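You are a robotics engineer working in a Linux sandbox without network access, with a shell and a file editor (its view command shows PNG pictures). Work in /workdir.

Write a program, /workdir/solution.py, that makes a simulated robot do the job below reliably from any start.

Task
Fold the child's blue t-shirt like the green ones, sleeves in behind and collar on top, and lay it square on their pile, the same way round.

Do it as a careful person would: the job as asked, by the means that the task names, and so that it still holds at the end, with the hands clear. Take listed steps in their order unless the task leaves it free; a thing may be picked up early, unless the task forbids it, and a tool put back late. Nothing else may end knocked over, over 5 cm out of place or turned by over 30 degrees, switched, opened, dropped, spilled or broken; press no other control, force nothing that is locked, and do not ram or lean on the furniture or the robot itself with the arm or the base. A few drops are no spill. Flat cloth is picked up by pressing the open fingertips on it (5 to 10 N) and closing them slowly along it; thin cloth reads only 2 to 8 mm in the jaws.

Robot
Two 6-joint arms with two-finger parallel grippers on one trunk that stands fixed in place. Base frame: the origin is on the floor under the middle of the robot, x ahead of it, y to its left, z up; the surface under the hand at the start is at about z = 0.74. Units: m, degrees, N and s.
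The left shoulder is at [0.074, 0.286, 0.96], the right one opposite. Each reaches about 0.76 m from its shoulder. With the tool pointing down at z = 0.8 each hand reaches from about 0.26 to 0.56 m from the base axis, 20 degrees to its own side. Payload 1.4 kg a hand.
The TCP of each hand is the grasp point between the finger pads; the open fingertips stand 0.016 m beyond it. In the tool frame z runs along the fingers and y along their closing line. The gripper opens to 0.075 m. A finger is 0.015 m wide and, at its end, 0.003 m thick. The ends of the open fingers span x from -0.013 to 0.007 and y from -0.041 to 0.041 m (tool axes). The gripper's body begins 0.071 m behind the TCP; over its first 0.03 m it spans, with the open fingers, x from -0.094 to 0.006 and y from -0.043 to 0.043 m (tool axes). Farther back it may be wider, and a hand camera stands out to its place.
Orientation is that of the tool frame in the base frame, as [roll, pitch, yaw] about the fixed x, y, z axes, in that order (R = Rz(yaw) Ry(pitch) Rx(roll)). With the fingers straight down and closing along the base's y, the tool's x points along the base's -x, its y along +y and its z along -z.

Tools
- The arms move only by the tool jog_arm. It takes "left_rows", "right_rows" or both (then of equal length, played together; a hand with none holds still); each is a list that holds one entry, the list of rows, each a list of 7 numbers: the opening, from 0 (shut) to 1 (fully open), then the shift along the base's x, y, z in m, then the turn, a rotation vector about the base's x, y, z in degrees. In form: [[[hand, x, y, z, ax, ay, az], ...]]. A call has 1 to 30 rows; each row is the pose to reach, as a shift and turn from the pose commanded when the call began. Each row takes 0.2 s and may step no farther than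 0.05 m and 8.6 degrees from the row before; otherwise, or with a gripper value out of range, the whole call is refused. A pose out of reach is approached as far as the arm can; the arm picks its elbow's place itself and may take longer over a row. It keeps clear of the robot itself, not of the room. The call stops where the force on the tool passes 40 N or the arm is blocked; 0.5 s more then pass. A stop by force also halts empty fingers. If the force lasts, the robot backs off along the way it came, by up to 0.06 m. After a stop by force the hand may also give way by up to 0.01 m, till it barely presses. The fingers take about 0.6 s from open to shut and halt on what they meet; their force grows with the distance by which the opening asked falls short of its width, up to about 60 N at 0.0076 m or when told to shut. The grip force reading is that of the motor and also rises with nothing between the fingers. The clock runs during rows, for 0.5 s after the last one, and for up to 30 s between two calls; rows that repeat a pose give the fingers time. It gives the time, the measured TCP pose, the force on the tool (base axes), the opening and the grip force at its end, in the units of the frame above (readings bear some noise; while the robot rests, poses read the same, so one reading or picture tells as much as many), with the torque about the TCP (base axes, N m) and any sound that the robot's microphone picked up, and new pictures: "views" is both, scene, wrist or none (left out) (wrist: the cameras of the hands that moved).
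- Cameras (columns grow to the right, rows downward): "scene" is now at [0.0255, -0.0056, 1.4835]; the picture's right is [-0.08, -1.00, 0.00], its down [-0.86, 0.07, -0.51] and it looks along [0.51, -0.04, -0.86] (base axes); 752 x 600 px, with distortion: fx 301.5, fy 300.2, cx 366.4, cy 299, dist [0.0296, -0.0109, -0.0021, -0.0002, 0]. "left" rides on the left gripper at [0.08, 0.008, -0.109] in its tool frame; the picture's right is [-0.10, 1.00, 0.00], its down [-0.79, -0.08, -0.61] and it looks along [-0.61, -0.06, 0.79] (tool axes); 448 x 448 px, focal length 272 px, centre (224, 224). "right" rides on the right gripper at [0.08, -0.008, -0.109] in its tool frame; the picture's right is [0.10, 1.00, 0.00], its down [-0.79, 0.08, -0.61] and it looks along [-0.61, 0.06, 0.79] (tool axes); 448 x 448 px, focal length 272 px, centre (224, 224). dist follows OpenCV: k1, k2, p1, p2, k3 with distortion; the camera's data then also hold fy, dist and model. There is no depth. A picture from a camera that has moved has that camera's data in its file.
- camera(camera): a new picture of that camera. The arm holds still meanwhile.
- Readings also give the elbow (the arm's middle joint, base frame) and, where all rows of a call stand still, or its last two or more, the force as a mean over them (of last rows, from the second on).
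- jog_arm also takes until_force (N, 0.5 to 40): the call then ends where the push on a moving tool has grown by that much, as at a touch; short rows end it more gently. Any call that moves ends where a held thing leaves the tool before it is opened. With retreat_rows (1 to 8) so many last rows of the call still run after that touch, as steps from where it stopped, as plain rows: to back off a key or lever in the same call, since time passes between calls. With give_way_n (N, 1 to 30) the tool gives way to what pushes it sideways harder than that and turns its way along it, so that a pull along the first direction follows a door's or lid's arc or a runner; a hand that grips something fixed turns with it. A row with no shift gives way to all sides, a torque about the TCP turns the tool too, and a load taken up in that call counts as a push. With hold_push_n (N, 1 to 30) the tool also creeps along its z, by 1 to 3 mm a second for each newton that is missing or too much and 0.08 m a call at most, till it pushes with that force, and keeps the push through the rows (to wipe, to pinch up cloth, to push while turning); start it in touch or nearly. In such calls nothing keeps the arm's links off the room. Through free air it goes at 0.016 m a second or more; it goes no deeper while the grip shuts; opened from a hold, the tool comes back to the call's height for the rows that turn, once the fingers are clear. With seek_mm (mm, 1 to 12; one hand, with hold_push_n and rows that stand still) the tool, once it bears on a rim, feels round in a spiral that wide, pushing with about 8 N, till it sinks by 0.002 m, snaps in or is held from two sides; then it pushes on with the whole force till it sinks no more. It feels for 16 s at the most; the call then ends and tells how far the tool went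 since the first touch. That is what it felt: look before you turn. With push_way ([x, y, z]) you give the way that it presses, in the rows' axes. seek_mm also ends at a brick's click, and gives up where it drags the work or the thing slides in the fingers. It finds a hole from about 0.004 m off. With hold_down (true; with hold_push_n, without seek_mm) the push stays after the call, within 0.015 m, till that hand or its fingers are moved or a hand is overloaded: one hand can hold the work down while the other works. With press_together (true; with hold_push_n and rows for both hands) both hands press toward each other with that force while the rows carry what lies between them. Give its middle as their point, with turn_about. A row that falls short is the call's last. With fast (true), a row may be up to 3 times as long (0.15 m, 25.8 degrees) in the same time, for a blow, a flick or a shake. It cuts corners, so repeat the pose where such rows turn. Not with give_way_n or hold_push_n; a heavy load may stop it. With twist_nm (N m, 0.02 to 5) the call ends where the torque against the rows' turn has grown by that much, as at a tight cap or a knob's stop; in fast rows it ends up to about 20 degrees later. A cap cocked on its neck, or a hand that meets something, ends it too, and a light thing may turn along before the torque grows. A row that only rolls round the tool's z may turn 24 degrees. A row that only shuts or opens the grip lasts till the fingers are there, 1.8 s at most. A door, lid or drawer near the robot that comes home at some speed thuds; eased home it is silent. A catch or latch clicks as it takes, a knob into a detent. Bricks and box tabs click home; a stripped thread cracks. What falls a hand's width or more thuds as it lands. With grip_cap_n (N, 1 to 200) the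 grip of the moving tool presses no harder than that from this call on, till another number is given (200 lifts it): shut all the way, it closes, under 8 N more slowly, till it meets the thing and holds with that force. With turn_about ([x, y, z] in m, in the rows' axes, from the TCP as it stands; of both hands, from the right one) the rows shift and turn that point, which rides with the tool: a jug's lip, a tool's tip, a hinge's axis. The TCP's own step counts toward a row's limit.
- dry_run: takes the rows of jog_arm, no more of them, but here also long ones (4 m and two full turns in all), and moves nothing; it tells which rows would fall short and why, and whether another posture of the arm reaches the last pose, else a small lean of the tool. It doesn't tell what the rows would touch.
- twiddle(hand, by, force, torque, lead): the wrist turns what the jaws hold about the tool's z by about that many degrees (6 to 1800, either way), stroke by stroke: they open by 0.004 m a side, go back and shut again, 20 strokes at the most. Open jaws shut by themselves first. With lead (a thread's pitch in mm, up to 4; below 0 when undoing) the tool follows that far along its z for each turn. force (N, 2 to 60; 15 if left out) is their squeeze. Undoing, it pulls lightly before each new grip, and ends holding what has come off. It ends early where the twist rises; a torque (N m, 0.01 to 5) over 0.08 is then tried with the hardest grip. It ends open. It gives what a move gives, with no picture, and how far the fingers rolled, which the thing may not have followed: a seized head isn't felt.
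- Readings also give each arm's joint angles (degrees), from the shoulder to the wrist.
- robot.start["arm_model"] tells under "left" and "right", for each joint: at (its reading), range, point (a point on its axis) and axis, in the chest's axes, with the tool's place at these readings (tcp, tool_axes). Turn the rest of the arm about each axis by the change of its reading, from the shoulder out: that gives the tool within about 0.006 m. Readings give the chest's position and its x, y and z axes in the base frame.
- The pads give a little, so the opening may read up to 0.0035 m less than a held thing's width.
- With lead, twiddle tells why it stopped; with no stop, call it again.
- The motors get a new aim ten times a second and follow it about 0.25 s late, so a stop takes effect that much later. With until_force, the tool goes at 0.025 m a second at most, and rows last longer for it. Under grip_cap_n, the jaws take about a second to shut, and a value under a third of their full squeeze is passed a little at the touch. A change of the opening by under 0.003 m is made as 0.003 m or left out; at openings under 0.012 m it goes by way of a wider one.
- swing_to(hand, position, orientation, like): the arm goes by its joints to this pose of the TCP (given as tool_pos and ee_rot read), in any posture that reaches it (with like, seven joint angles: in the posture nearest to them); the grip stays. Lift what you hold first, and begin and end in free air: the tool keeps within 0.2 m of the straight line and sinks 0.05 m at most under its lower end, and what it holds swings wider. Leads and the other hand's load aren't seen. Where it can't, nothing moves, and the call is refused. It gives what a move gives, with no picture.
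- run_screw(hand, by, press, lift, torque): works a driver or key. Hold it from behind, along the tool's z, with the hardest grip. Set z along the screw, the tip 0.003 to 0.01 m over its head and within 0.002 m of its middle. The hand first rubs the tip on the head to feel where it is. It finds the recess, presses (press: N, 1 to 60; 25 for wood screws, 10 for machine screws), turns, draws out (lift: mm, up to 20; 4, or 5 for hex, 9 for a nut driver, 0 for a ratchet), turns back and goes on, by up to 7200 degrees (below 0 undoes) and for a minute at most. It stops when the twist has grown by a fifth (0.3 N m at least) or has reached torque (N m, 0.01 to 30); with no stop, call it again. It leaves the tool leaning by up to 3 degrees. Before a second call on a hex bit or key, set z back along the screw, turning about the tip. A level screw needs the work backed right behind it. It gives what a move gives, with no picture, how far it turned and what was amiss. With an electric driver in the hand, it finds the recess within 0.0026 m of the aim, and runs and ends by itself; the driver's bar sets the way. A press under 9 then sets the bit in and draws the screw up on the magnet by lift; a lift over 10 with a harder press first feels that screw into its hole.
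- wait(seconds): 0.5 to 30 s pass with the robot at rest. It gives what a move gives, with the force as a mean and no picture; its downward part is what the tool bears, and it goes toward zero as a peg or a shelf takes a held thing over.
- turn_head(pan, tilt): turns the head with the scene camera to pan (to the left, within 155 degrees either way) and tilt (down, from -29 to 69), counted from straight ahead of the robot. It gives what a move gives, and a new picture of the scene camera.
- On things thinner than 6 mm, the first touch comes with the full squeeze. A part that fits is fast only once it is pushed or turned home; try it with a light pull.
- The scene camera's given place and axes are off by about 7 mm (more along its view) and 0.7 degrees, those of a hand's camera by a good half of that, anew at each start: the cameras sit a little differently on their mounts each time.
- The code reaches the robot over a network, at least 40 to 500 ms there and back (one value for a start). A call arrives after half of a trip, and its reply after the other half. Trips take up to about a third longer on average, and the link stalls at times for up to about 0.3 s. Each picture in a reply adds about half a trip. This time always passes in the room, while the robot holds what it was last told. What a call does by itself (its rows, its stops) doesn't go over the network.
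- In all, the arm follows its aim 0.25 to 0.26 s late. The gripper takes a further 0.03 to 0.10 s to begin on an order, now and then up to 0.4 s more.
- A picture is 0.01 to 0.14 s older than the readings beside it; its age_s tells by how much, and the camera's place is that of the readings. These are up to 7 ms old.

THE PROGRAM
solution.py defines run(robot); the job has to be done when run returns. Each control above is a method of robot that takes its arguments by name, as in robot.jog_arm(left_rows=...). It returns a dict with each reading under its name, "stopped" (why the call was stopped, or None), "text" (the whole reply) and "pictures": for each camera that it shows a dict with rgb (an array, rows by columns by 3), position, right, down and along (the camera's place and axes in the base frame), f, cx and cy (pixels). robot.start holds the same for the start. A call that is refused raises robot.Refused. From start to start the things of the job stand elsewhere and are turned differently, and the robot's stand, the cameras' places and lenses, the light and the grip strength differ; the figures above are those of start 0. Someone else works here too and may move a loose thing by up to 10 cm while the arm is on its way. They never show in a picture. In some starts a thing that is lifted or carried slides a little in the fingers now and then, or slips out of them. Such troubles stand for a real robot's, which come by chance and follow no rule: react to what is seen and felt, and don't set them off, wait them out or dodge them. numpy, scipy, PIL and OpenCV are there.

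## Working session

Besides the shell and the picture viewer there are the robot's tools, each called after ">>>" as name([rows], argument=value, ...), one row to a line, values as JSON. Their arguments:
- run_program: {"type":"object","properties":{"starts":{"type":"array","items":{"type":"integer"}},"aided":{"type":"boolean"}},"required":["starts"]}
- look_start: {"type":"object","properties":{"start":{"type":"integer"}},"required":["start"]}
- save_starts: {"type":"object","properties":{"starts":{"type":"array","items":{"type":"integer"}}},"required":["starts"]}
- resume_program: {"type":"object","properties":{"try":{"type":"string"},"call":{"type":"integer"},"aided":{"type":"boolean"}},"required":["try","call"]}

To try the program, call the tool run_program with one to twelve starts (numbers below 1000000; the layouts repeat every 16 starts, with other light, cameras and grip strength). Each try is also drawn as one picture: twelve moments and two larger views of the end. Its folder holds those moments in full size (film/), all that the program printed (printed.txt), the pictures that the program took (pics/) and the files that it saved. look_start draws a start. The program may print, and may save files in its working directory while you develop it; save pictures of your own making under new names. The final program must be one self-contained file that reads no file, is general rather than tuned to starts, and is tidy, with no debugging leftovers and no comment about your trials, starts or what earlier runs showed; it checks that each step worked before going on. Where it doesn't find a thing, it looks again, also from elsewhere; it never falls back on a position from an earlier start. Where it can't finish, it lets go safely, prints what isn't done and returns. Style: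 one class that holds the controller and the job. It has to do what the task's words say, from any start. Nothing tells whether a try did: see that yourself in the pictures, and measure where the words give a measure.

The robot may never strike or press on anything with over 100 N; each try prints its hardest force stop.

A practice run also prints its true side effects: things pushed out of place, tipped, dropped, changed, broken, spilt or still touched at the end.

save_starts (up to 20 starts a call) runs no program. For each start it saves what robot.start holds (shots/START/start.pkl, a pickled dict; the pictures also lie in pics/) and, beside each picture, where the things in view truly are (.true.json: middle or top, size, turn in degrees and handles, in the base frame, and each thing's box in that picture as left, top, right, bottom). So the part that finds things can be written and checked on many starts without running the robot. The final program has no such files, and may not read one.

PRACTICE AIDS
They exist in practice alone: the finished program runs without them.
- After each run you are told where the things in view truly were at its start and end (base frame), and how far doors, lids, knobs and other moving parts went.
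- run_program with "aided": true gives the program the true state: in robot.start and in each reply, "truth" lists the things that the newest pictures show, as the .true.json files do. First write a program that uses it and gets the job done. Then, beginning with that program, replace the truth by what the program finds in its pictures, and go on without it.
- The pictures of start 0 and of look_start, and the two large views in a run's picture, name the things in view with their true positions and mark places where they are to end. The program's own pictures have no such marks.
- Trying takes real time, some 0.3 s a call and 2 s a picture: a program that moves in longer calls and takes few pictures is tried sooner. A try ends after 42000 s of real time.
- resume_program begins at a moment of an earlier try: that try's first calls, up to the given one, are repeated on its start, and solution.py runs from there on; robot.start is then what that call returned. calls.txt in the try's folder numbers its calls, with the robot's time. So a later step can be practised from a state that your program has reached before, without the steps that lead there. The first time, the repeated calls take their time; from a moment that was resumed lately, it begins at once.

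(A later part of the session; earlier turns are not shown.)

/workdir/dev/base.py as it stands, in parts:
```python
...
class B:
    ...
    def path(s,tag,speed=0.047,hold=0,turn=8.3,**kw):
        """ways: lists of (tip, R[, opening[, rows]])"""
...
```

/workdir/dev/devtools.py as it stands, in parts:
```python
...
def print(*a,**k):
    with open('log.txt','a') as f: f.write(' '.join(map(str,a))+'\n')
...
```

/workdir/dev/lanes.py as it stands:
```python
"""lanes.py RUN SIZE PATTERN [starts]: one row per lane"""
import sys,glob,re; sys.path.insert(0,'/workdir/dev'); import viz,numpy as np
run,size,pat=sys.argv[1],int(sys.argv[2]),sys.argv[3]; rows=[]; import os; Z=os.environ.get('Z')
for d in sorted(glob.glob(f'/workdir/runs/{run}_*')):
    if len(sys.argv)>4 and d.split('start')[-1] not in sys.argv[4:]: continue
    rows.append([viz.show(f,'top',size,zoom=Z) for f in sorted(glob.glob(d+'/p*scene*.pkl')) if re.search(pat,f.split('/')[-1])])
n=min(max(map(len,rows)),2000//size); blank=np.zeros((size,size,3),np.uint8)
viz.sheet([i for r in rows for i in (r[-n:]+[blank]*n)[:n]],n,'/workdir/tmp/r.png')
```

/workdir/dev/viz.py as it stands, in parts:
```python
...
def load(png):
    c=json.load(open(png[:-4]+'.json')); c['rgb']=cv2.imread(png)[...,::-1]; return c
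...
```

View /workdir/tmp/r1.png

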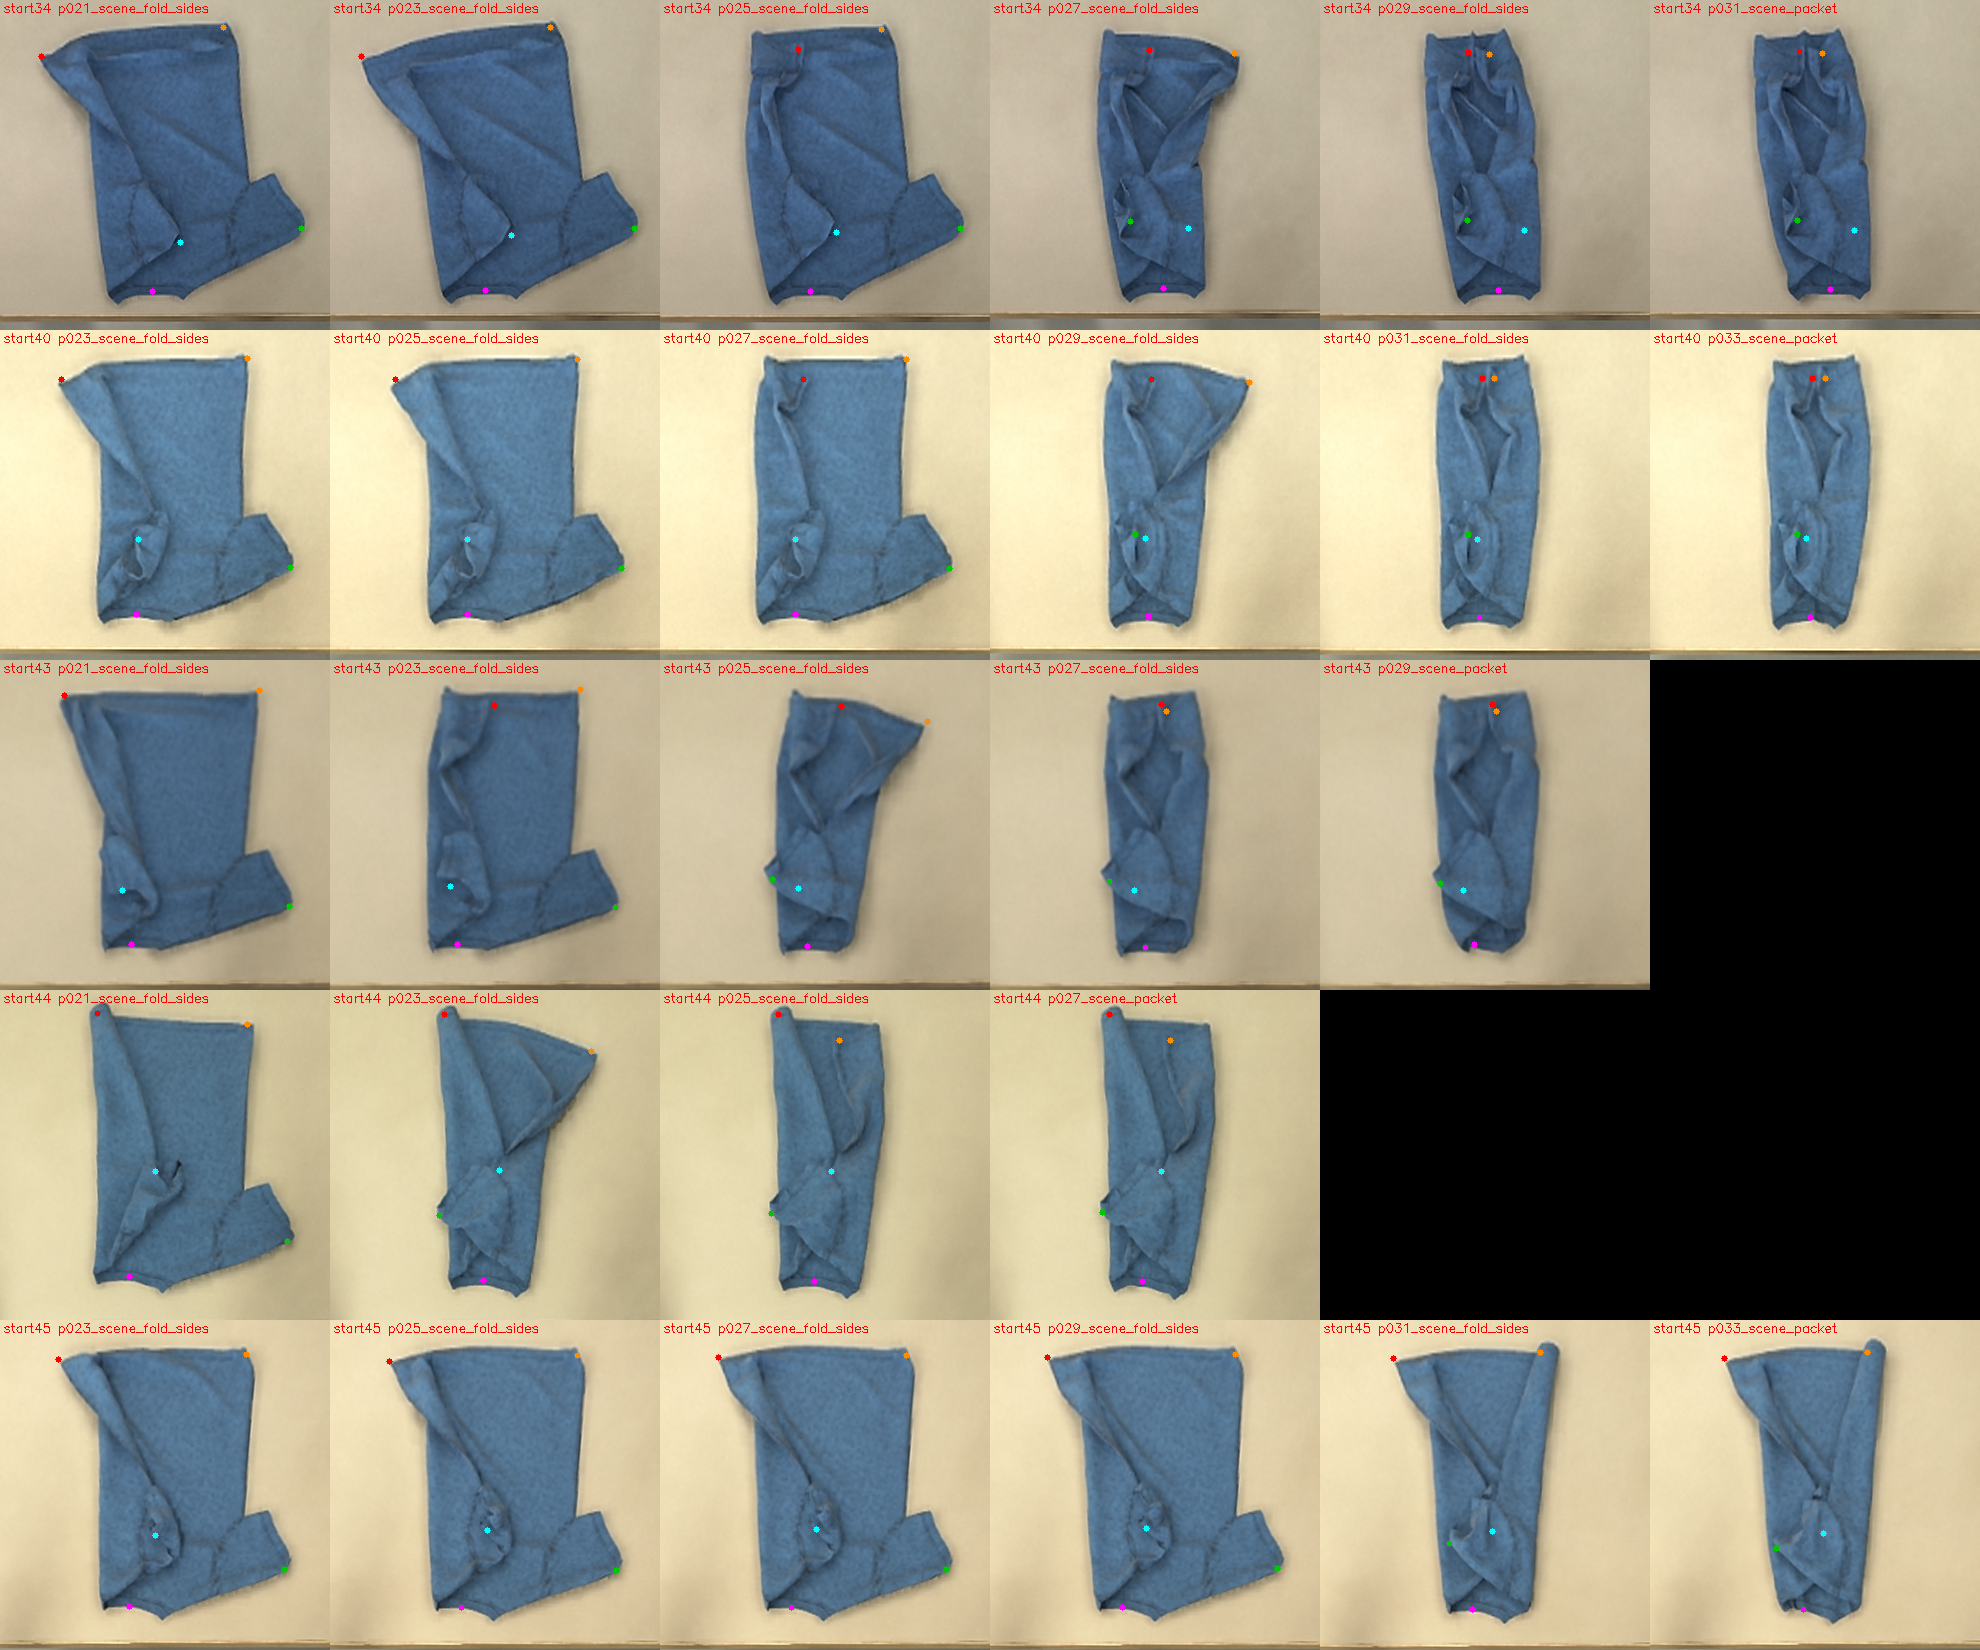

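```bash
cd /workdir; Z=0.4 python dev/lanes.py 034 330 'packet|fetch_pile|_on|home' 32 35 39 41 46 47; cat dev/g0.py dev/g1.py dev/g2.py dev/g3.py | cut -c1-220 | head -120
```

```text
def arc(p,q,top,z0,z1,n):
    for k in range(1,n+1):
        a=np.pi*k/n; f=(1-np.cos(a))/2; yield f,at(p+(q-p)*f,z0+(z1-z0)*f+top*np.sin(a))
def slide_pile(j,h,pl,goals,depth=0.012,up=0):
    """press on top, go through goals [(centre,heading)]"""
    own=j.azimuth(h,pl.centre); off=np.mean([j.azimuth(h,c)-a for c,a in [(pl.centre,pl.heading)]+goals])
    pose=lambda c,a,z:(at(c,z),j.leant(h,at(c,z),tool(a+off),4,a+off))
    t,R=pose(pl.centre,pl.heading,PILE_TOP+up)
    j.move({h:j.way_to(h,t,R,1.0)+[(t+UP*0.003,R),(t-UP*(depth+up),R,None,2)]})
    j.move({h:[pose(c,a,PILE_TOP-depth) for c,a in goals]},0.02)
    j.rest(h)
def slide_on(j,cam,pl,hd):
    a=pl.heading; A=unit(a); c=pl.centre+A*0.008
    O=j.outline(cam,0.755); V=unit(hd); U=unit(hd+90); P={}
    for h in HANDS:
        sd=SIDE[h]; k=O[np.argmax(O@(-V+U*sd))]; t=at(k-U*sd*0.018+V*0.008,TABLE)
        P[h]=(t,j.leant(h,t,tool(hd-90*sd,28),4,hd-90*sd))
    print('clear',j.clearance(P))
    if not j.pinch(P,0.7,4): print('NO GRIP')
    gap=norm(P['left'][0]-P['right'][0])+0.002; m=(P['left'][0]+P['right'][0])[:2]/2
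    def way(pts): return {h:[(t,j.leant(h,t,tool(b-90*SIDE[h],28))) for p,z,b in pts for t in [at(p+unit(b+90)*SIDE[h]*gap/2,z)]] for h in HANDS}
    near=c-A*0.1145; T=PILE_TOP
    w=way([(m,0.77,hd),(m-V*0.015,0.82,hd),(near+A*0.15,T+0.07,a)]); check(j,w); j.move(w,0.03); snap(j,'mid')
    w=way([(near+A*0.07,T+0.06,a),(near+A*0.015,T+0.035,a),(near+A*0.012,T+0.012,a)]); check(j,w); j.move(w,0.025)
    for h in HANDS: snap(j,'down',h)
    j.let_go({h:U*SIDE[h]*0.02-A*0.005 for h in HANDS},0.45)
def arc(p,q,top,z0,z1,n):
    for k in range(1,n+1):
        a=np.pi*k/n; f=(1-np.cos(a))/2; yield f,at(p+(q-p)*f,z0+(z1-z0)*f+top*np.sin(a))
def run(robot):
    j=begin(robot,ShirtFolder)
    cam=snap(j,'strip'); O=j.outline(cam,0.748); m,hd,L,w=j.rectangle(O); V=unit(hd); U=unit(hd+90); n=m+V*((O-m)@V).min(); print(n,hd,L,w)
    P={}
    for h in HANDS:
        sd=SIDE[h]; c=O[np.argmax(O@(-0.45*V+U*sd))]; t=at(c-U*sd*0.010+V*0.006,TABLE); P[h]=(t,j.leant(h,t,tool(hd-125*sd,25),4,hd-125*sd)); print(h,c,t,j.joints(h,*P[h])[0],(t[:2]-n)@V)
    print('clear',j.clearance(P))
    if not j.pinch(P,0.55,4): print('NO GRIP')
    for h in HANDS: snap(j,'pinched',h)
    gap=abs((P['left'][0]-P['right'][0])[:2]@U)+0.004; ways={}
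    for h in HANDS:
        sd=SIDE[h]; p=P[h][0][:2]; W=lambda v,z:at(n+V*v+U*sd*gap/2,TABLE+z)
        pts=[(W(0.03,0.04),110),(W(0.03,0.10),95),(W(0.10,0.16),90),(W(0.2,0.17),90),(W(0.30,0.12),85),(W(0.365,0.06),80),(W(0.38,0.035),80)]
        ways[h]=[(t,j.leant(h,t,tool(hd-a*sd,28))) for t,a in pts]
    check(j,ways)
    j.move({h:ways[h][:4] for h in HANDS},0.04); snap(j,'mid')
    j.move({h:ways[h][4:] for h in HANDS},0.035)
    for h in HANDS: snap(j,'down',h)
    j.let_go({h:V*0.02+U*SIDE[h]*0.015 for h in HANDS},0.3)
    snap(j,'packet'); print(j.robot.blue)
def arc(p,q,top,z0,z1,n):
    for k in range(1,n+1):
        a=np.pi*k/n; f=(1-np.cos(a))/2; yield f,at(p+(q-p)*f,z0+(z1-z0)*f+top*np.sin(a))
def slide_pile(j,h,pl,goals,depth=0.012):
    """press on top, go through goals [(centre,heading)]"""
    own=j.azimuth(h,pl.centre); off=np.mean([j.azimuth(h,c)-a for c,a in [(pl.centre,pl.heading)]+goals])
    pose=lambda c,a,z:(at(c,z),j.leant(h,at(c,z),tool(a+off),4,a+off))
    t,R=pose(pl.centre,pl.heading,PILE_TOP)
    j.move({h:j.way_to(h,t,R,1.0)+[(t+UP*0.003,R),(t-UP*depth,R,None,2)]})
    j.move({h:[pose(c,a,PILE_TOP-depth) for c,a in goals]},0.02)
    j.rest(h)
def slide_on(j,cam,pl,hd):
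    a=pl.heading; A=unit(a); c=pl.centre+A*0.008
    O=j.outline(cam,0.755); V=unit(hd); U=unit(hd+90); P={}
    for h in HANDS:
        sd=SIDE[h]; k=O[np.argmax(O@(-V+U*sd))]; t=at(k-U*sd*0.018+V*0.008,TABLE)
        P[h]=(t,j.leant(h,t,tool(hd-90*sd,28),4,hd-90*sd))
    print('clear',j.clearance(P))
    if not j.pinch(P,0.7,4): print('NO GRIP')
    gap=norm(P['left'][0]-P['right'][0])+0.002; m=(P['left'][0]+P['right'][0])[:2]/2
    def way(pts): return {h:[(t,j.leant(h,t,tool(b-90*SIDE[h],28))) for p,z,b in pts for t in [at(p+unit(b+90)*SIDE[h]*gap/2,z)]] for h in HANDS}
    near=c-A*0.1145; T=PILE_TOP
    w=way([(m,0.77,hd),(m-V*0.015,0.82,hd),(near+A*0.15,T+0.07,a)]); check(j,w); j.move(w,0.03); snap(j,'mid')
    w=way([(near+A*0.07,T+0.06,a),(near+A*0.015,T+0.035,a),(near+A*0.012,T+0.012,a)]); check(j,w); j.move(w,0.025)
    for h in HANDS: snap(j,'down',h)
    j.let_go({h:U*SIDE[h]*0.02-A*0.005 for h in HANDS},0.45)
def run(robot):
    j=begin(robot,ShirtFolder)
    cam=snap(j,'packet'); pl=j.find_pile(cam); pl=pl._replace(centre=pl.centre+unit(pl.heading)*0.008); O=j.outline(cam,0.752); hd=-9; m,l,w=j.extent(O,hd); V=unit(hd); print(pl)
    goal=m-V*(l/2+0.1145+0.03); print(goal)
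    slide_pile(j,'right',pl,[(np.array([goal[0]-0.01,-0.25]),hd),(goal,hd)])
    cam=snap(j,'pushed'); p2=j.find_pile(cam); print(p2)
    if norm(p2.centre-goal)>0.05: return
    slide_on(j,cam,p2,hd)
    snap(j,'laid'); print(j.robot.blue)
def arc(p,q,top,z0,z1,n):
    for k in range(1,n+1):
        a=np.pi*k/n; f=(1-np.cos(a))/2; yield f,at(p+(q-p)*f,z0+(z1-z0)*f+top*np.sin(a))
def slide_pile(j,h,pl,goals,depth=0.012,up=0):
    """press on top, go through goals [(centre,heading)]"""
    own=j.azimuth(h,pl.centre); off=np.mean([j.azimuth(h,c)-a for c,a in [(pl.centre,pl.heading)]+goals])
    pose=lambda c,a,z:(at(c,z),j.leant(h,at(c,z),tool(a+off),4,a+off))
    t,R=pose(pl.centre,pl.heading,PILE_TOP+up)
    j.move({h:j.way_to(h,t,R,1.0)+[(t+UP*0.003,R),(t-UP*(depth+up),R,None,2)]})
    j.move({h:[pose(c,a,PILE_TOP-depth) for c,a in goals]},0.02)
    j.rest(h)
def slide_on(j,cam,pl,hd):
    a=pl.heading; A=unit(a); c=pl.centre+A*0.008
    O=j.outline(cam,0.755); V=unit(hd); U=unit(hd+90); P={}
    for h in HANDS:
        sd=SIDE[h]; k=O[np.argmax(O@(-V+U*sd))]; t=at(k-U*sd*0.018+V*0.008,TABLE)
        P[h]=(t,j.leant(h,t,tool(hd-90*sd,28),4,hd-90*sd))
    print('clear',j.clearance(P))
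    if not j.pinch(P,0.7,4): print('NO GRIP')
    gap=norm(P['left'][0]-P['right'][0])+0.002; m=(P['left'][0]+P['right'][0])[:2]/2
    def way(pts): return {h:[(t,j.leant(h,t,tool(b-90*SIDE[h],28))) for p,z,b in pts for t in [at(p+unit(b+90)*SIDE[h]*gap/2,z)]] for h in HANDS}
    near=c-A*0.1145; T=PILE_TOP
    w=way([(m,0.77,hd),(m-V*0.015,0.82,hd),(near+A*0.15,T+0.07,a)]); check(j,w); j.move(w,0.03); snap(j,'mid')
    w=way([(near+A*0.07,T+0.06,a),(near+A*0.015,T+0.035,a),(near+A*0.012,T+0.012,a)]); check(j,w); j.move(w,0.025)
    for h in HANDS: snap(j,'down',h)
    j.let_go({h:U*SIDE[h]*0.02-A*0.005 for h in HANDS},0.45)
def run(robot):
    j=begin(robot,ShirtFolder)
    pl=Pile(np.array([0.345,0.056]),-5,0.229,0.189)
    slide_pile(j,'right',pl,[(np.array([0.41,-0.15]),0),(np.array([0.477,-0.355]),3.5)],0.008,0.02)
    snap(j,'back'); print(j.robot.blue)
```

View /workdir/tmp/r.png

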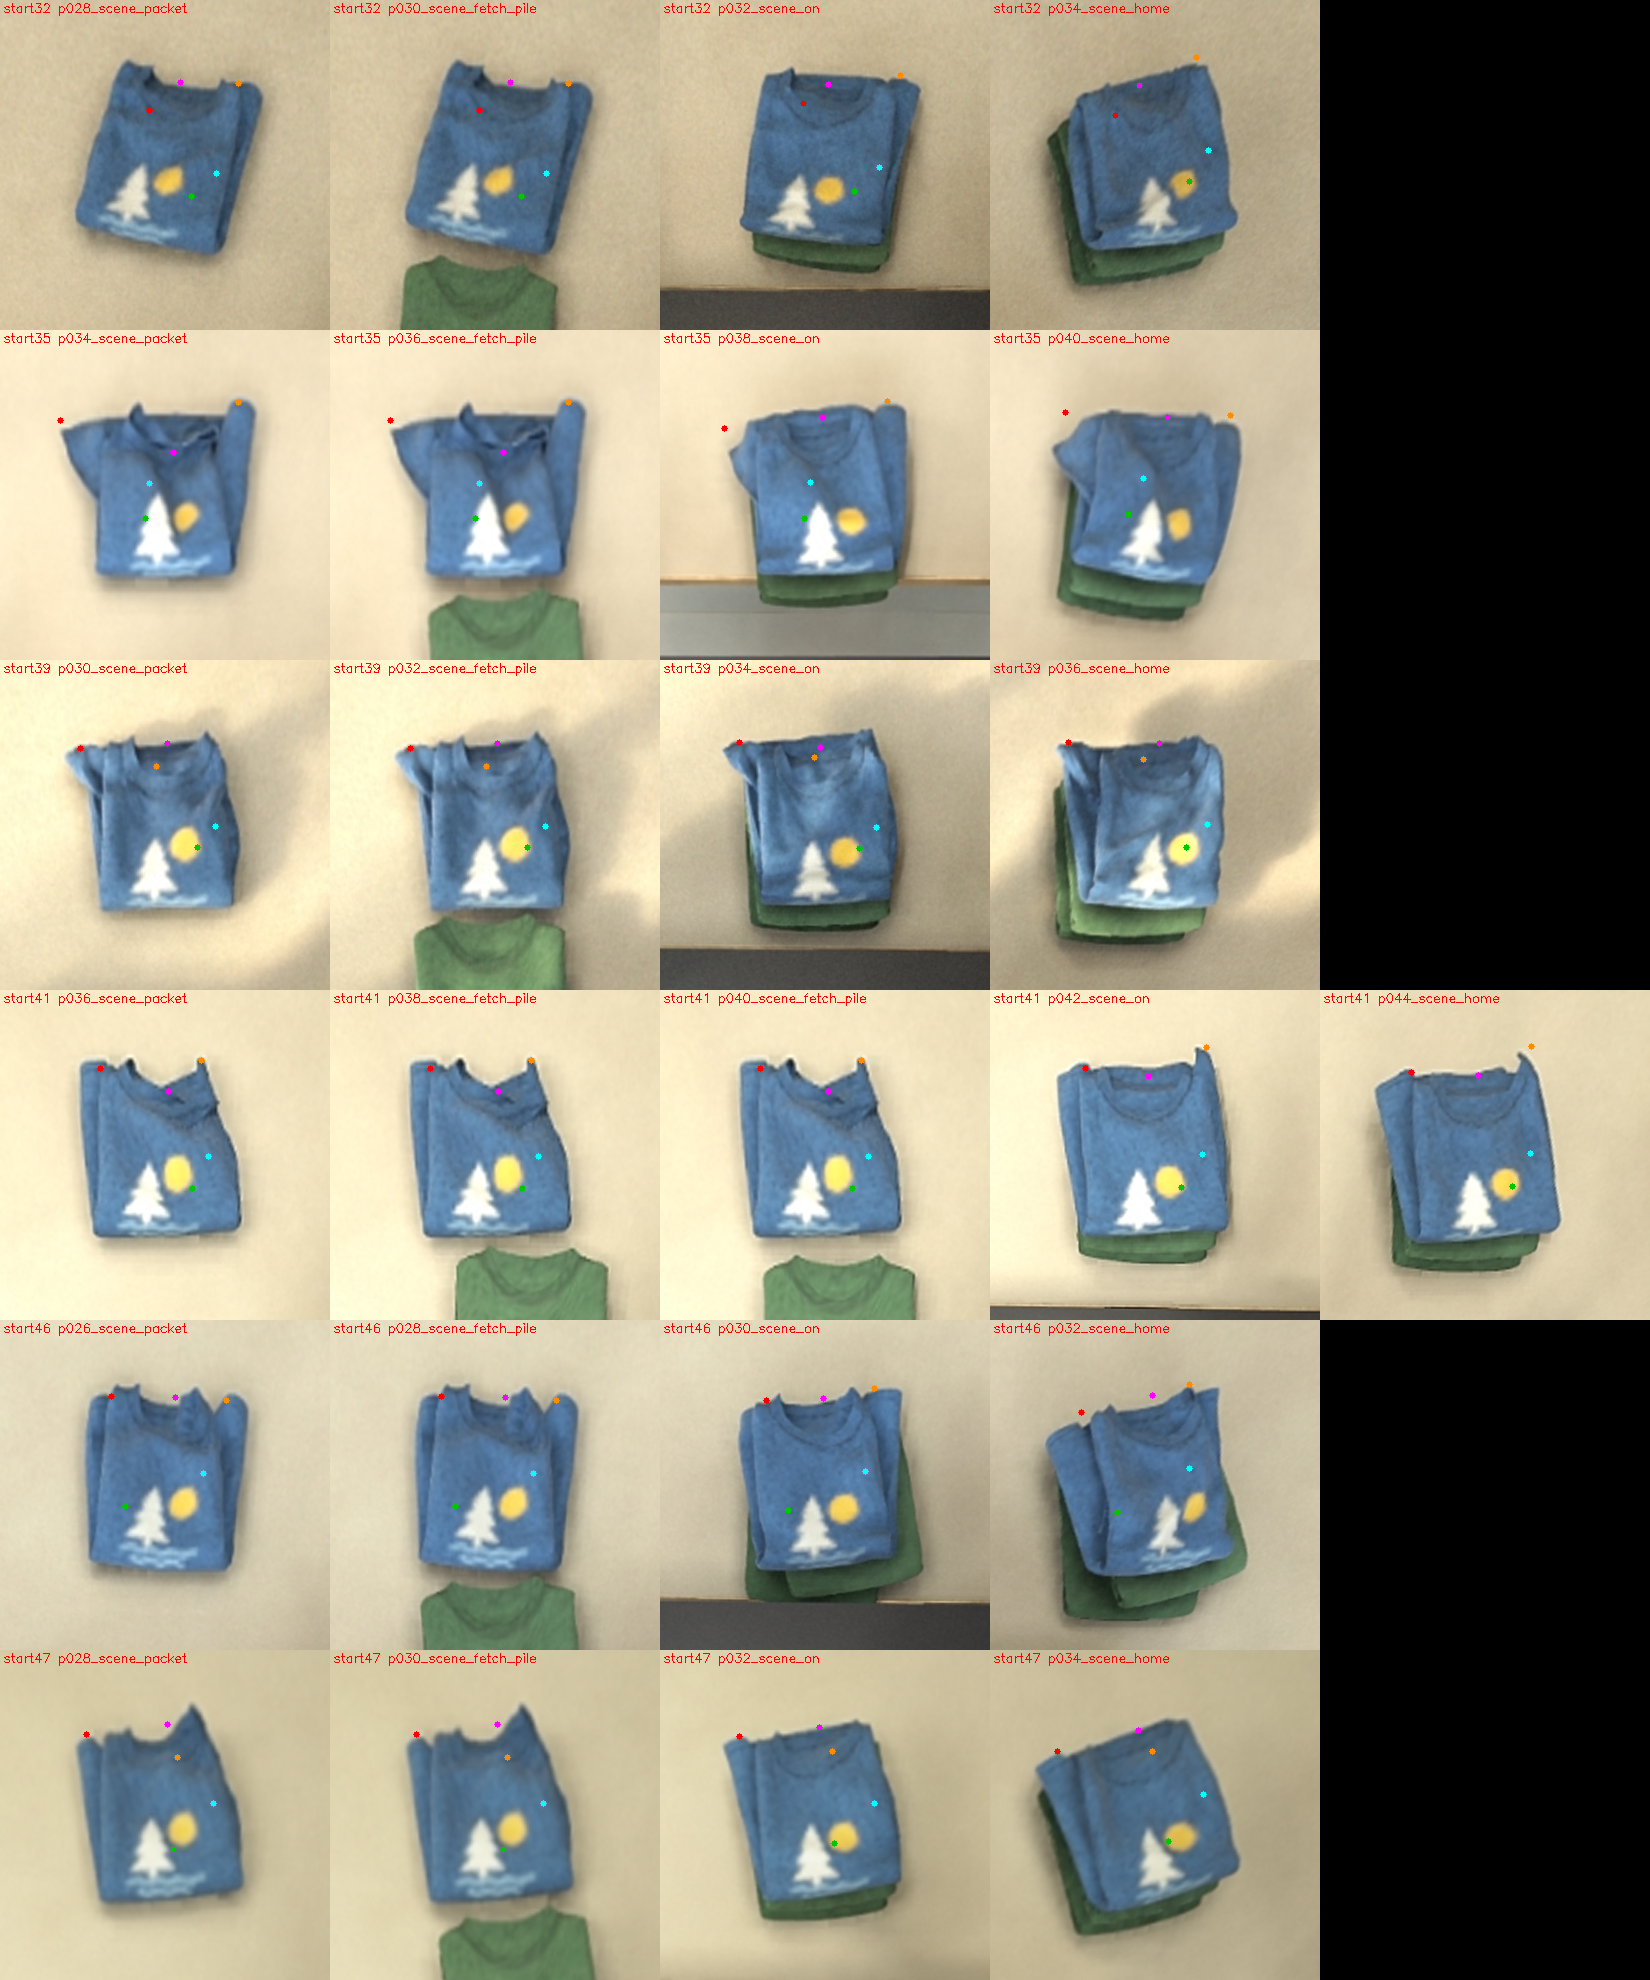

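```bash
cd /workdir; cat > dev/tr.py <<'E'
"""tr.py RUN REGEX [starts]: true places of all shirts"""
import sys,glob,re,pickle,numpy as np
sys.path.insert(0,'/workdir/dev'); from lib import *
for d in sorted(glob.glob(f'/workdir/runs/{sys.argv[1]}_*')):
    if len(sys.argv)>3 and d.split('start')[-1] not in sys.argv[3:]: continue
    for f in sorted(glob.glob(d+'/p*scene*.pkl')):
        if re.search(sys.argv[2],f.split('/')[-1]):
            c=load(f); print(d[-2:],f.split('/')[-1][:18].ljust(18),' | '.join(f"{t['name'][:5]} {np.array(t['centre'])} {np.array(t.get('size',[]))} {t.get('turn',t.get('yaw'))}" for t in c['truth'] if 'shirt' in t['name']))
E
python - <<'E'
import sys; sys.path.insert(0,'/workdir/dev'); from lib import *
c=load('/workdir/runs/034_start47/p034_scene_home.pkl')
for t in c['truth']: print(t)
E
grep -l -i "push" dev/f*.py; cat runs/034_start46/printed.txt | tail -20; tail -22 runs/034_start47/log.txt | cut -c1-220
```

```text
{'name': 'blue t-shirt', 'centre': [0.482, -0.465, 0.795], 'corners': [[0.425, -0.574, 0.791], [0.617, -0.487, 0.786], [0.553, -0.328, 0.792], [0.372, -0.411, 0.805]], 'top_z': 0.819, 'own_corners': [[0.56, -0.346, 0.788], [0.559, -0.461, 0.802], [0.45, -0.481, 0.787], [0.507, -0.523, 0.801]], 'lies_open': 0.27, 'neck': [0.585, -0.445, 0.788]}
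{'name': 'folded green t-shirt', 'centre': [0.493, -0.459, 0.771], 'size': [0.189, 0.229, 0.021], 'yaw': -73.0, 'tilt': 0, 'foot_top_z': [0.761, 0.782]}
{'name': 'folded green t-shirt', 'centre': [0.492, -0.453, 0.75], 'size': [0.189, 0.229, 0.021], 'yaw': -75.0, 'tilt': 0, 'foot_top_z': [0.738, 0.762]}
dev/f3.py
dev/f4.py
dev/f5.py
dev/f6.py
dev/f7.py
dev/f8.py
fold_collar<finish t=201.1 w=2181 |l [0.415 0.048 0.892] e[-1  0  2] F[-6  3 -1] w1.8 |r [ 0.426 -0.062  0.89 ] e[0 0 0] F[-8 -1 -1] w2.2
   pic27 truth [[0.715, 0.099, 0.747], [0.683, -0.004, 0.761], [0.487, 0.004, 0.771], [0.461, -0.07, 0.814], [0.395, -0.021, 0.879]] 0.38 0.91
fold_collar<finish t=204.4 w=2261 |l [0.696 0.072 0.778] e[-1 -2  3] F[ 1 -1  0] w1.8 |r [ 0.704 -0.032  0.776] e[-3  4  1] F[-13  -4   2] w2.2
let_go<fold_collar t=210.6 w=2304 |l [0.2   0.548 0.978] e[ 0 -2 -2] F[-1 -1 -1] w23.0 |r [ 0.201 -0.551  0.981] e[ 1 -1  1] F[-3  6 -4] w22.0
   pic28 truth [[0.72, 0.101, 0.746], [0.692, -0.01, 0.751], [0.581, -0.005, 0.745], [0.636, -0.053, 0.765], [0.732, 0.003, 0.749]] 0.25 0.791
PACKET Pile(centre=array([0.635, 0.011]), heading=np.float64(5.185106885860733), length=np.float64(0.2208309075888294), width=np.float64(0.18392278279447788)) {'name': 'blue t-shirt', 'centre': [0.622, 0.005, 0.756], 'co
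slide_pile<fetch_pile t=214.4 w=2308 |r [ 0.491 -0.462  0.805] e[ 1 -2  3] F[1 0 2] w74.9
slide_pile<fetch_pile t=221.1 w=2322 |r [ 0.386 -0.005  0.781] e[ 2 -8 11] F[-4 -6  2] w74.5
rest<slide_pile t=225.2 w=2327 |r [ 0.197 -0.549  0.981] e[-3  1  1] F[-2  6 -3] w74.9
   pic30 truth [[0.72, 0.101, 0.746], [0.692, -0.01, 0.751], [0.581, -0.005, 0.745], [0.636, -0.053, 0.765], [0.732, 0.003, 0.749]] 0.25 0.791
FETCH True Pile(centre=array([ 0.394, -0.026]), heading=np.float64(7.538057843386042), length=np.float64(0.21759909028099345), width=np.float64(0.17934121361396282))
pinch<draw_on t=230.9 w=2339 |l [0.537 0.063 0.763] e[ 1 -1  3] F[-7  1  2] w52.9 |r [ 0.55  -0.065  0.764] e[2 1 4] F[ 0 -1  2] w52.6
pinch<draw_on t=234.1 w=2409 |l [0.539 0.062 0.747] e[13 -7 14] F[ 2 -1  2] w8.6 |r [ 0.554 -0.065  0.752] e[17  7 19] F[8 3 2] w8.3
draw_on<finish t=238.0 w=2493 |l [0.306 0.022 0.797] e[ 1 -3  3] F[2 1 2] w5.8 |r [ 0.324 -0.104  0.798] e[2 2 4] F[4 0 2] w7.9
let_go<draw_on t=244.1 w=2531 |l [0.198 0.551 0.979] e[-2  1 -1] F[-1 -5 -4] w33.8 |r [ 0.201 -0.548  0.979] e[ 1  2 -1] F[-2  4 -2] w33.8
ON True
   pic32 truth [[0.479, 0.07, 0.788], [0.46, -0.042, 0.802], [0.349, -0.045, 0.787], [0.398, -0.094, 0.805], [0.49, -0.027, 0.788]] 0.27 0.821
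STACK (array([ 0.39 , -0.022]), np.float64(0.2060766562944913), np.float64(0.19775491552525554)) Pile(centre=array([ 0.394, -0.026]), heading=np.float64(7.538057843386042), length=np.float64(0.21759909028099345), width=n
slide_pile<finish t=248.1 w=2538 |r [ 0.393 -0.025  0.824] e[0 1 2] F[2 1 3] w74.9
slide_pile<finish t=254.5 w=2638 |r [ 0.493 -0.463  0.793] e[ 0 13 19] F[-5  5  5] w74.9
rest<slide_pile t=257.5 w=2654 |r [ 0.2   -0.553  0.979] e[ 0 -3 -1] F[ 3 -5  2] w74.9
   pic34 truth [[0.56, -0.346, 0.788], [0.559, -0.461, 0.802], [0.45, -0.481, 0.787], [0.507, -0.523, 0.801], [0.585, -0.445, 0.788]] 0.27 0.819
```

```bash
cd /workdir; grep -n -i "push" dev/f[3-8].py | cut -c1-260 | head -30; python - <<'E'
import sys,glob,json; sys.path.insert(0,'/workdir/dev'); from lib import *
for s in range(16):
    T=json.load(open(glob.glob(f'/workdir/shots/{s}/pics/*scene.true.json')[0])); T=T['things'] if isinstance(T,dict) else T
    print(s,[(t['name'][:14],t.get('centre'),t.get('yaw')) for t in T if 'blue' not in t['name']])
E
python dev/tr.py 034 'prepare|fetch_pile|_on|home' 32 35 39 41 46 47 | cut -c1-200
```

```text
dev/f3.py:14:    cam=snap(j,'pushed'); c,a=pile(j)
dev/f4.py:11:    cam=snap(j,'pushed'); c,a=pile(j,cam)
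dev/f5.py:3:    cam=snap(j,'pushed'); pl=j.find_pile(cam); a=pl.heading; A=unit(a); c=pl.centre+A*0.008
dev/f6.py:44:        cam=snap(j,'pushed'); pl=j.find_pile(cam); a=pl.heading; A=unit(a); c=pl.centre+A*0.008; print(pl)
dev/f7.py:44:        cam=snap(j,'pushed'); pl=j.find_pile(cam); a=pl.heading; A=unit(a); c=pl.centre+A*0.008; print(pl)
dev/f8.py:3:    cam=snap(j,'pushed'); pl=j.find_pile(cam); a=pl.heading; A=unit(a); c=pl.centre+A*0.008
0 [('folded green t', [0.497, -0.509, 0.771], -76.0), ('folded green t', [0.496, -0.5, 0.75], -78.0)]
1 [('folded green t', [0.137, -0.625, 0.771], -134.0), ('folded green t', [0.138, -0.622, 0.75], -137.0)]
2 [('folded green t', [0.497, -0.482, 0.771], -81.0), ('folded green t', [0.497, -0.474, 0.75], -84.0)]
3 [('folded green t', [0.537, -0.32, 0.771], -96.0), ('folded green t', [0.536, -0.322, 0.75], -98.0)]
4 [('folded green t', [0.49, -0.297, 0.771], -93.0), ('folded green t', [0.488, -0.296, 0.75], -96.0)]
5 []
6 [('folded green t', [0.505, -0.413, 0.771], -108.0), ('folded green t', [0.503, -0.409, 0.75], -110.0)]
7 [('folded green t', [0.48, -0.357, 0.771], -86.0), ('folded green t', [0.481, -0.352, 0.75], -89.0)]
8 [('folded green t', [0.503, -0.494, 0.771], -92.0), ('folded green t', [0.501, -0.493, 0.75], -94.0)]
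9 [('folded green t', [0.462, -0.37, 0.771], -86.0), ('folded green t', [0.462, -0.365, 0.75], -89.0)]
10 [('folded green t', [0.451, -0.463, 0.771], -85.0), ('folded green t', [0.451, -0.457, 0.75], -87.0)]
11 [('folded green t', [0.421, -0.469, 0.771], -88.0), ('folded green t', [0.419, -0.465, 0.75], -90.0)]
12 [('folded green t', [0.536, -0.441, 0.771], -117.0), ('folded green t', [0.534, -0.432, 0.75], -120.0)]
13 [('folded green t', [0.538, -0.224, 0.771], -66.0), ('folded green t', [0.535, -0.222, 0.75], -69.0)]
14 [('folded green t', [0.424, -0.464, 0.771], -77.0), ('folded green t', [0.423, -0.455, 0.75], -80.0)]
15 [('folded green t', [0.498, -0.471, 0.771], -72.0), ('folded green t', [0.496, -0.465, 0.75], -74.0)]
32 p001_scene_prepare blue  [ 0.461 -0.023  0.766] [] None | folde [ 0.497 -0.509  0.771] [0.189 0.229 0.021] -76.0 | folde [ 0.496 -0.5    0.75 ] [0.189 0.229 0.021] -78.0
32 p008_scene_prepare blue  [ 0.461 -0.023  0.766] [] None | folde [ 0.497 -0.509  0.771] [0.189 0.229 0.021] -76.0 | folde [ 0.496 -0.5    0.75 ] [0.189 0.229 0.021] -78.0
32 p030_scene_fetch_p blue  [0.562 0.028 0.755] [] None
32 p032_scene_on.pkl  blue  [0.328 0.057 0.795] [] None
32 p034_scene_home.pk blue  [ 0.48  -0.488  0.795] [] None | folde [ 0.48  -0.488  0.771] [0.189 0.229 0.021] -77.0 | folde [ 0.482 -0.479  0.75 ] [0.189 0.229 0.021] -80.0
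35 p001_scene_prepare blue  [0.488 0.094 0.766] [] None
35 p008_scene_prepare blue  [0.488 0.094 0.766] [] None
35 p010_scene_prepare blue  [0.488 0.094 0.766] [] None | folde [ 0.538 -0.396  0.771] [0.189 0.229 0.021] -96.0 | folde [ 0.536 -0.397  0.75 ] [0.189 0.229 0.021] -98.0
35 p036_scene_fetch_p blue  [0.597 0.023 0.756] [] None
35 p038_scene_on.pkl  blue  [0.368 0.004 0.795] [] None
35 p040_scene_home.pk blue  [ 0.523 -0.297  0.794] [] None
39 p001_scene_prepare blue  [ 0.445 -0.035  0.766] [] None | folde [ 0.48  -0.357  0.771] [0.189 0.229 0.021] -86.0 | folde [ 0.481 -0.352  0.75 ] [0.189 0.229 0.021] -89.0
39 p008_scene_prepare blue  [ 0.445 -0.035  0.766] [] None | folde [ 0.48  -0.357  0.771] [0.189 0.229 0.021] -86.0 | folde [ 0.481 -0.352  0.75 ] [0.189 0.229 0.021] -89.0
39 p010_scene_prepare blue  [ 0.445 -0.035  0.766] [] None | folde [ 0.48  -0.385  0.771] [0.189 0.229 0.021] -85.0 | folde [ 0.481 -0.379  0.75 ] [0.189 0.229 0.021] -88.0
39 p032_scene_fetch_p blue  [ 0.557 -0.004  0.756] [] None
39 p034_scene_on.pkl  blue  [ 0.327 -0.013  0.796] [] None
39 p036_scene_home.pk blue  [ 0.45  -0.344  0.795] [] None | folde [ 0.446 -0.334  0.771] [0.189 0.229 0.021] -87.0 | folde [ 0.448 -0.329  0.75 ] [0.189 0.229 0.021] -91.0
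41 p001_scene_prepare blue  [ 0.454 -0.022  0.766] [] None | folde [ 0.462 -0.37   0.771] [0.189 0.229 0.021] -86.0 | folde [ 0.462 -0.365  0.75 ] [0.189 0.229 0.021] -89.0
41 p008_scene_prepare blue  [ 0.454 -0.022  0.766] [] None | folde [ 0.462 -0.37   0.771] [0.189 0.229 0.021] -86.0 | folde [ 0.462 -0.365  0.75 ] [0.189 0.229 0.021] -89.0
41 p010_scene_prepare blue  [ 0.454 -0.022  0.766] [] None | folde [ 0.459 -0.392  0.771] [0.189 0.229 0.021] -85.0 | folde [ 0.46  -0.386  0.75 ] [0.189 0.229 0.021] -88.0
41 p038_scene_fetch_p blue  [0.598 0.007 0.757] [] None
41 p040_scene_fetch_p blue  [0.598 0.007 0.757] [] None
41 p042_scene_on.pkl  blue  [ 0.36  -0.018  0.795] [] None
41 p044_scene_home.pk blue  [ 0.43  -0.331  0.794] [] None | folde [ 0.434 -0.331  0.771] [0.189 0.229 0.021] -87.0 | folde [ 0.434 -0.327  0.75 ] [0.189 0.229 0.021] -90.0
46 p001_scene_prepare blue  [ 0.441 -0.004  0.766] [] None | folde [ 0.424 -0.464  0.771] [0.189 0.229 0.021] -77.0 | folde [ 0.423 -0.455  0.75 ] [0.189 0.229 0.021] -80.0
46 p008_scene_prepare blue  [ 0.441 -0.004  0.766] [] None | folde [ 0.424 -0.464  0.771] [0.189 0.229 0.021] -77.0 | folde [ 0.423 -0.455  0.75 ] [0.189 0.229 0.021] -80.0
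46 p028_scene_fetch_p blue  [0.55  0.008 0.754] [] None
46 p030_scene_on.pkl  blue  [0.311 0.001 0.794] [] None
46 p032_scene_home.pk blue  [ 0.384 -0.428  0.793] [] None | folde [ 0.379 -0.449  0.771] [0.189 0.229 0.021] -71.0 | folde [ 0.365 -0.422  0.75 ] [0.189 0.229 0.021] -88.0
47 p001_scene_prepare blue  [ 0.456 -0.132  0.766] [] None | folde [ 0.498 -0.471  0.771] [0.189 0.229 0.021] -72.0 | folde [ 0.496 -0.465  0.75 ] [0.189 0.229 0.021] -74.0
47 p008_scene_prepare blue  [ 0.456 -0.132  0.766] [] None | folde [ 0.498 -0.471  0.771] [0.189 0.229 0.021] -72.0 | folde [ 0.496 -0.465  0.75 ] [0.189 0.229 0.021] -74.0
47 p030_scene_fetch_p blue  [0.622 0.005 0.756] [] None
47 p032_scene_on.pkl  blue  [ 0.383 -0.034  0.796] [] None
47 p034_scene_home.pk blue  [ 0.482 -0.465  0.795] [] None | folde [ 0.493 -0.459  0.771] [0.189 0.229 0.021] -73.0 | folde [ 0.492 -0.453  0.75 ] [0.189 0.229 0.021] -75.0
```

```bash
cd /workdir; cat dev/f3.py | cut -c1-240; tail -20 runs/034_start46/log.txt | cut -c1-200; python dev/viz.py 4 480 'runs/034_start46/p026*' 'runs/034_start46/p028*' 'runs/034_start46/p030*' 'runs/034_start35/p036*'
```

```text
def pile(j):
    t=max((t for t in j.robot.truth if 'green' in t['name']),key=lambda t:t['centre'][2]); print('PILE',[(t['centre'],t['yaw']) for t in j.robot.truth if 'green' in t['name']])
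    return np.array(t['centre'][:2]),t['yaw']+90
def shove(j,h,c,a,d):
    U=unit(a+90); e=U*np.sign(U@d); p=c-e*0.0945-e*0.008
    R=lambda t:j.leant(h,t,tool(bearing(e)+180,-20))
    t0=at(p-e*0.025,0.75); t1=at(p,0.75); t2=at(p+d,0.75); t3=at(p+d-e*0.03,0.755)
    w={h:j.way_to(h,t0,R(t0),1.0)+[(t0,R(t0))]}; check(j,w); j.move(w)
    w={h:[(t1,R(t1)),(t2,R(t2)),(t2,R(t2)),(t3,R(t3))]}; check(j,w); j.move(w,0.02); j.rest(h)
def run(robot):
    j=begin(robot,ShirtFolder)
    cam=snap(j,'packet'); c0,a=pile(j)
    shove(j,'right',c0,a,np.array([0,0.15]))
    cam=snap(j,'pushed'); c,a=pile(j)
    O=j.outline(cam,0.76); (cx,cy),(w1,w2),th=cv2.minAreaRect(O.astype(np.float32)); hd=wrap(th,90); V=unit(hd); U=unit(hd+90); print(cx,cy,w1,w2,hd)
    P={}
    for h in HANDS:
        sd=SIDE[h]; k=O[np.argmax(O@(V+U*sd))]; P[h]=j.grip_pose(h,k-U*sd*0.018-V*0.008,hd-89*sd)
        P[h]=(P[h][0],j.leant(h,P[h][0],tool(hd-90*sd,28),4,hd-90*sd)); print(h,k,j.joints(h,*P[h])[0])
    print('clear',j.clearance(P))
    if not j.pinch(P,0.7): print('NO GRIP')
    for h in HANDS: snap(j,'pinched',h)
    gap=norm(P['left'][0]-P['right'][0])+0.004; m=(P['left'][0]+P['right'][0])[:2]/2
    def way(pts): return {h:[(t,j.leant(h,t,tool(b-90*SIDE[h],28))) for p,z,b in pts for t in [at(p+unit(b+90)*SIDE[h]*gap/2,z)]] for h in HANDS}
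    A=unit(a); near=c-A*0.1145; T=0.782
    w=way([(m-V*0.01,0.78,hd),(m-V*0.07,0.90,hd),(m-V*0.10,1.04,hd),(near+A*0.24,T+0.26,a)]); check(j,w); j.move(w,0.04); snap(j,'hang')
    w=way([(near+A*0.24,T+0.235,a),(near+A*0.19,T+0.20,a),(near+A*0.11,T+0.13,a),(near+A*0.05,T+0.06,a),(near+A*0.02,T+0.018,a)]); check(j,w); j.move(w,0.03)
    for h in HANDS: snap(j,'down',h)
    j.let_go({h:-A*0.02 for h in HANDS},0.45)
    snap(j,'laid'); pile(j)
fold_collar<finish t=168.1 w=1942 |l [0.632 0.073 0.778] e[-1 -3  3] F[0 0 2] w2.1 |r [ 0.631 -0.035  0.778] e[-1  2  3] F[-12  -4   2] w1.8
let_go<fold_collar t=173.7 w=1972 |l [0.199 0.551 0.978] e[-1  1 -2] F[-2 -3 -2] w22.1 |r [ 0.202 -0.551  0.98 ] e[ 2 -1  0] F[-1  2 -1] w22.6
   pic26 truth [[0.658, 0.073, 0.747], [0.653, -0.066, 0.749], [0.524, 0.056, 0.76], [0.564, -0.038, 0.753], [0.657, -0.004, 0.747]] 0.25 0.785
PACKET Pile(centre=array([0.558, 0.008]), heading=np.float64(-0.29158872130881264), length=np.float64(0.21967222911741618), width=np.float64(0.1960161681736116)) {'name': 'blue t-shirt', 'centre': [0.
slide_pile<fetch_pile t=177.5 w=1976 |r [ 0.412 -0.467  0.806] e[ 0 -2  4] F[2 0 1] w74.6
slide_pile<fetch_pile t=184.2 w=1989 |r [0.306 0.011 0.782] e[ -2 -13  12] F[-3 -6  5] w74.6
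rest<slide_pile t=188.2 w=1994 |r [ 0.2   -0.551  0.982] e[ 0 -1  2] F[-2  5 -3] w74.6
   pic28 truth [[0.658, 0.073, 0.747], [0.653, -0.066, 0.749], [0.524, 0.056, 0.76], [0.564, -0.038, 0.753], [0.657, -0.004, 0.747]] 0.25 0.785
FETCH True Pile(centre=array([ 0.324, -0.   ]), heading=np.float64(3.346072620888748), length=np.float64(0.22410918427155085), width=np.float64(0.1842875278797675))
pinch<draw_on t=193.4 w=2005 |l [0.471 0.08  0.762] e[1 2 2] F[-2  2  3] w52.0 |r [ 0.459 -0.042  0.783] e[ 1  1 23] F[-4 -2  8] w52.8
pinch<draw_on t=196.9 w=2093 |l [0.474 0.077 0.746] e[14 -6 11] F[1 0 2] w5.7 |r [ 0.468 -0.04   0.756] e[20 10 21] F[ 0 -1  6] w7.3
draw_on<finish t=200.5 w=2212 |l [0.241 0.064 0.797] e[ 3 -2  3] F[0 1 4] w5.5 |r [ 0.248 -0.055  0.8  ] e[2 3 6] F[ 0 -2  5] w7.3
let_go<draw_on t=206.8 w=2272 |l [0.201 0.55  0.979] e[ 1  0 -1] F[-1 -2 -4] w33.5 |r [ 0.201 -0.548  0.98 ] e[1 2 0] F[-2  4 -2] w33.3
ON True
   pic30 truth [[0.414, 0.073, 0.772], [0.428, -0.058, 0.794], [0.281, 0.046, 0.8], [0.328, -0.047, 0.793], [0.417, 0.004, 0.788]] 0.25 0.82
STACK (array([0.32 , 0.003]), np.float64(0.21986485090749525), np.float64(0.20193412353371845)) Pile(centre=array([ 0.324, -0.   ]), heading=np.float64(3.346072620888748), length=np.float64(0.22410918
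slide_pile<finish t=211.0 w=2277 |r [0.324 0.    0.824] e[0 0 2] F[0 0 2] w74.9
slide_pile<finish t=217.4 w=2421 |r [ 0.409 -0.468  0.788] e[-6 12 14] F[-4  4  5] w74.9
rest<slide_pile t=220.2 w=2447 |r [ 0.2   -0.551  0.98 ] e[ 0 -1  0] F[ 1 -1 -1] w74.9
   pic32 truth [[0.473, -0.338, 0.772], [0.506, -0.469, 0.79], [0.351, -0.382, 0.802], [0.404, -0.469, 0.794], [0.493, -0.424, 0.789]] 0.26 0.821
```

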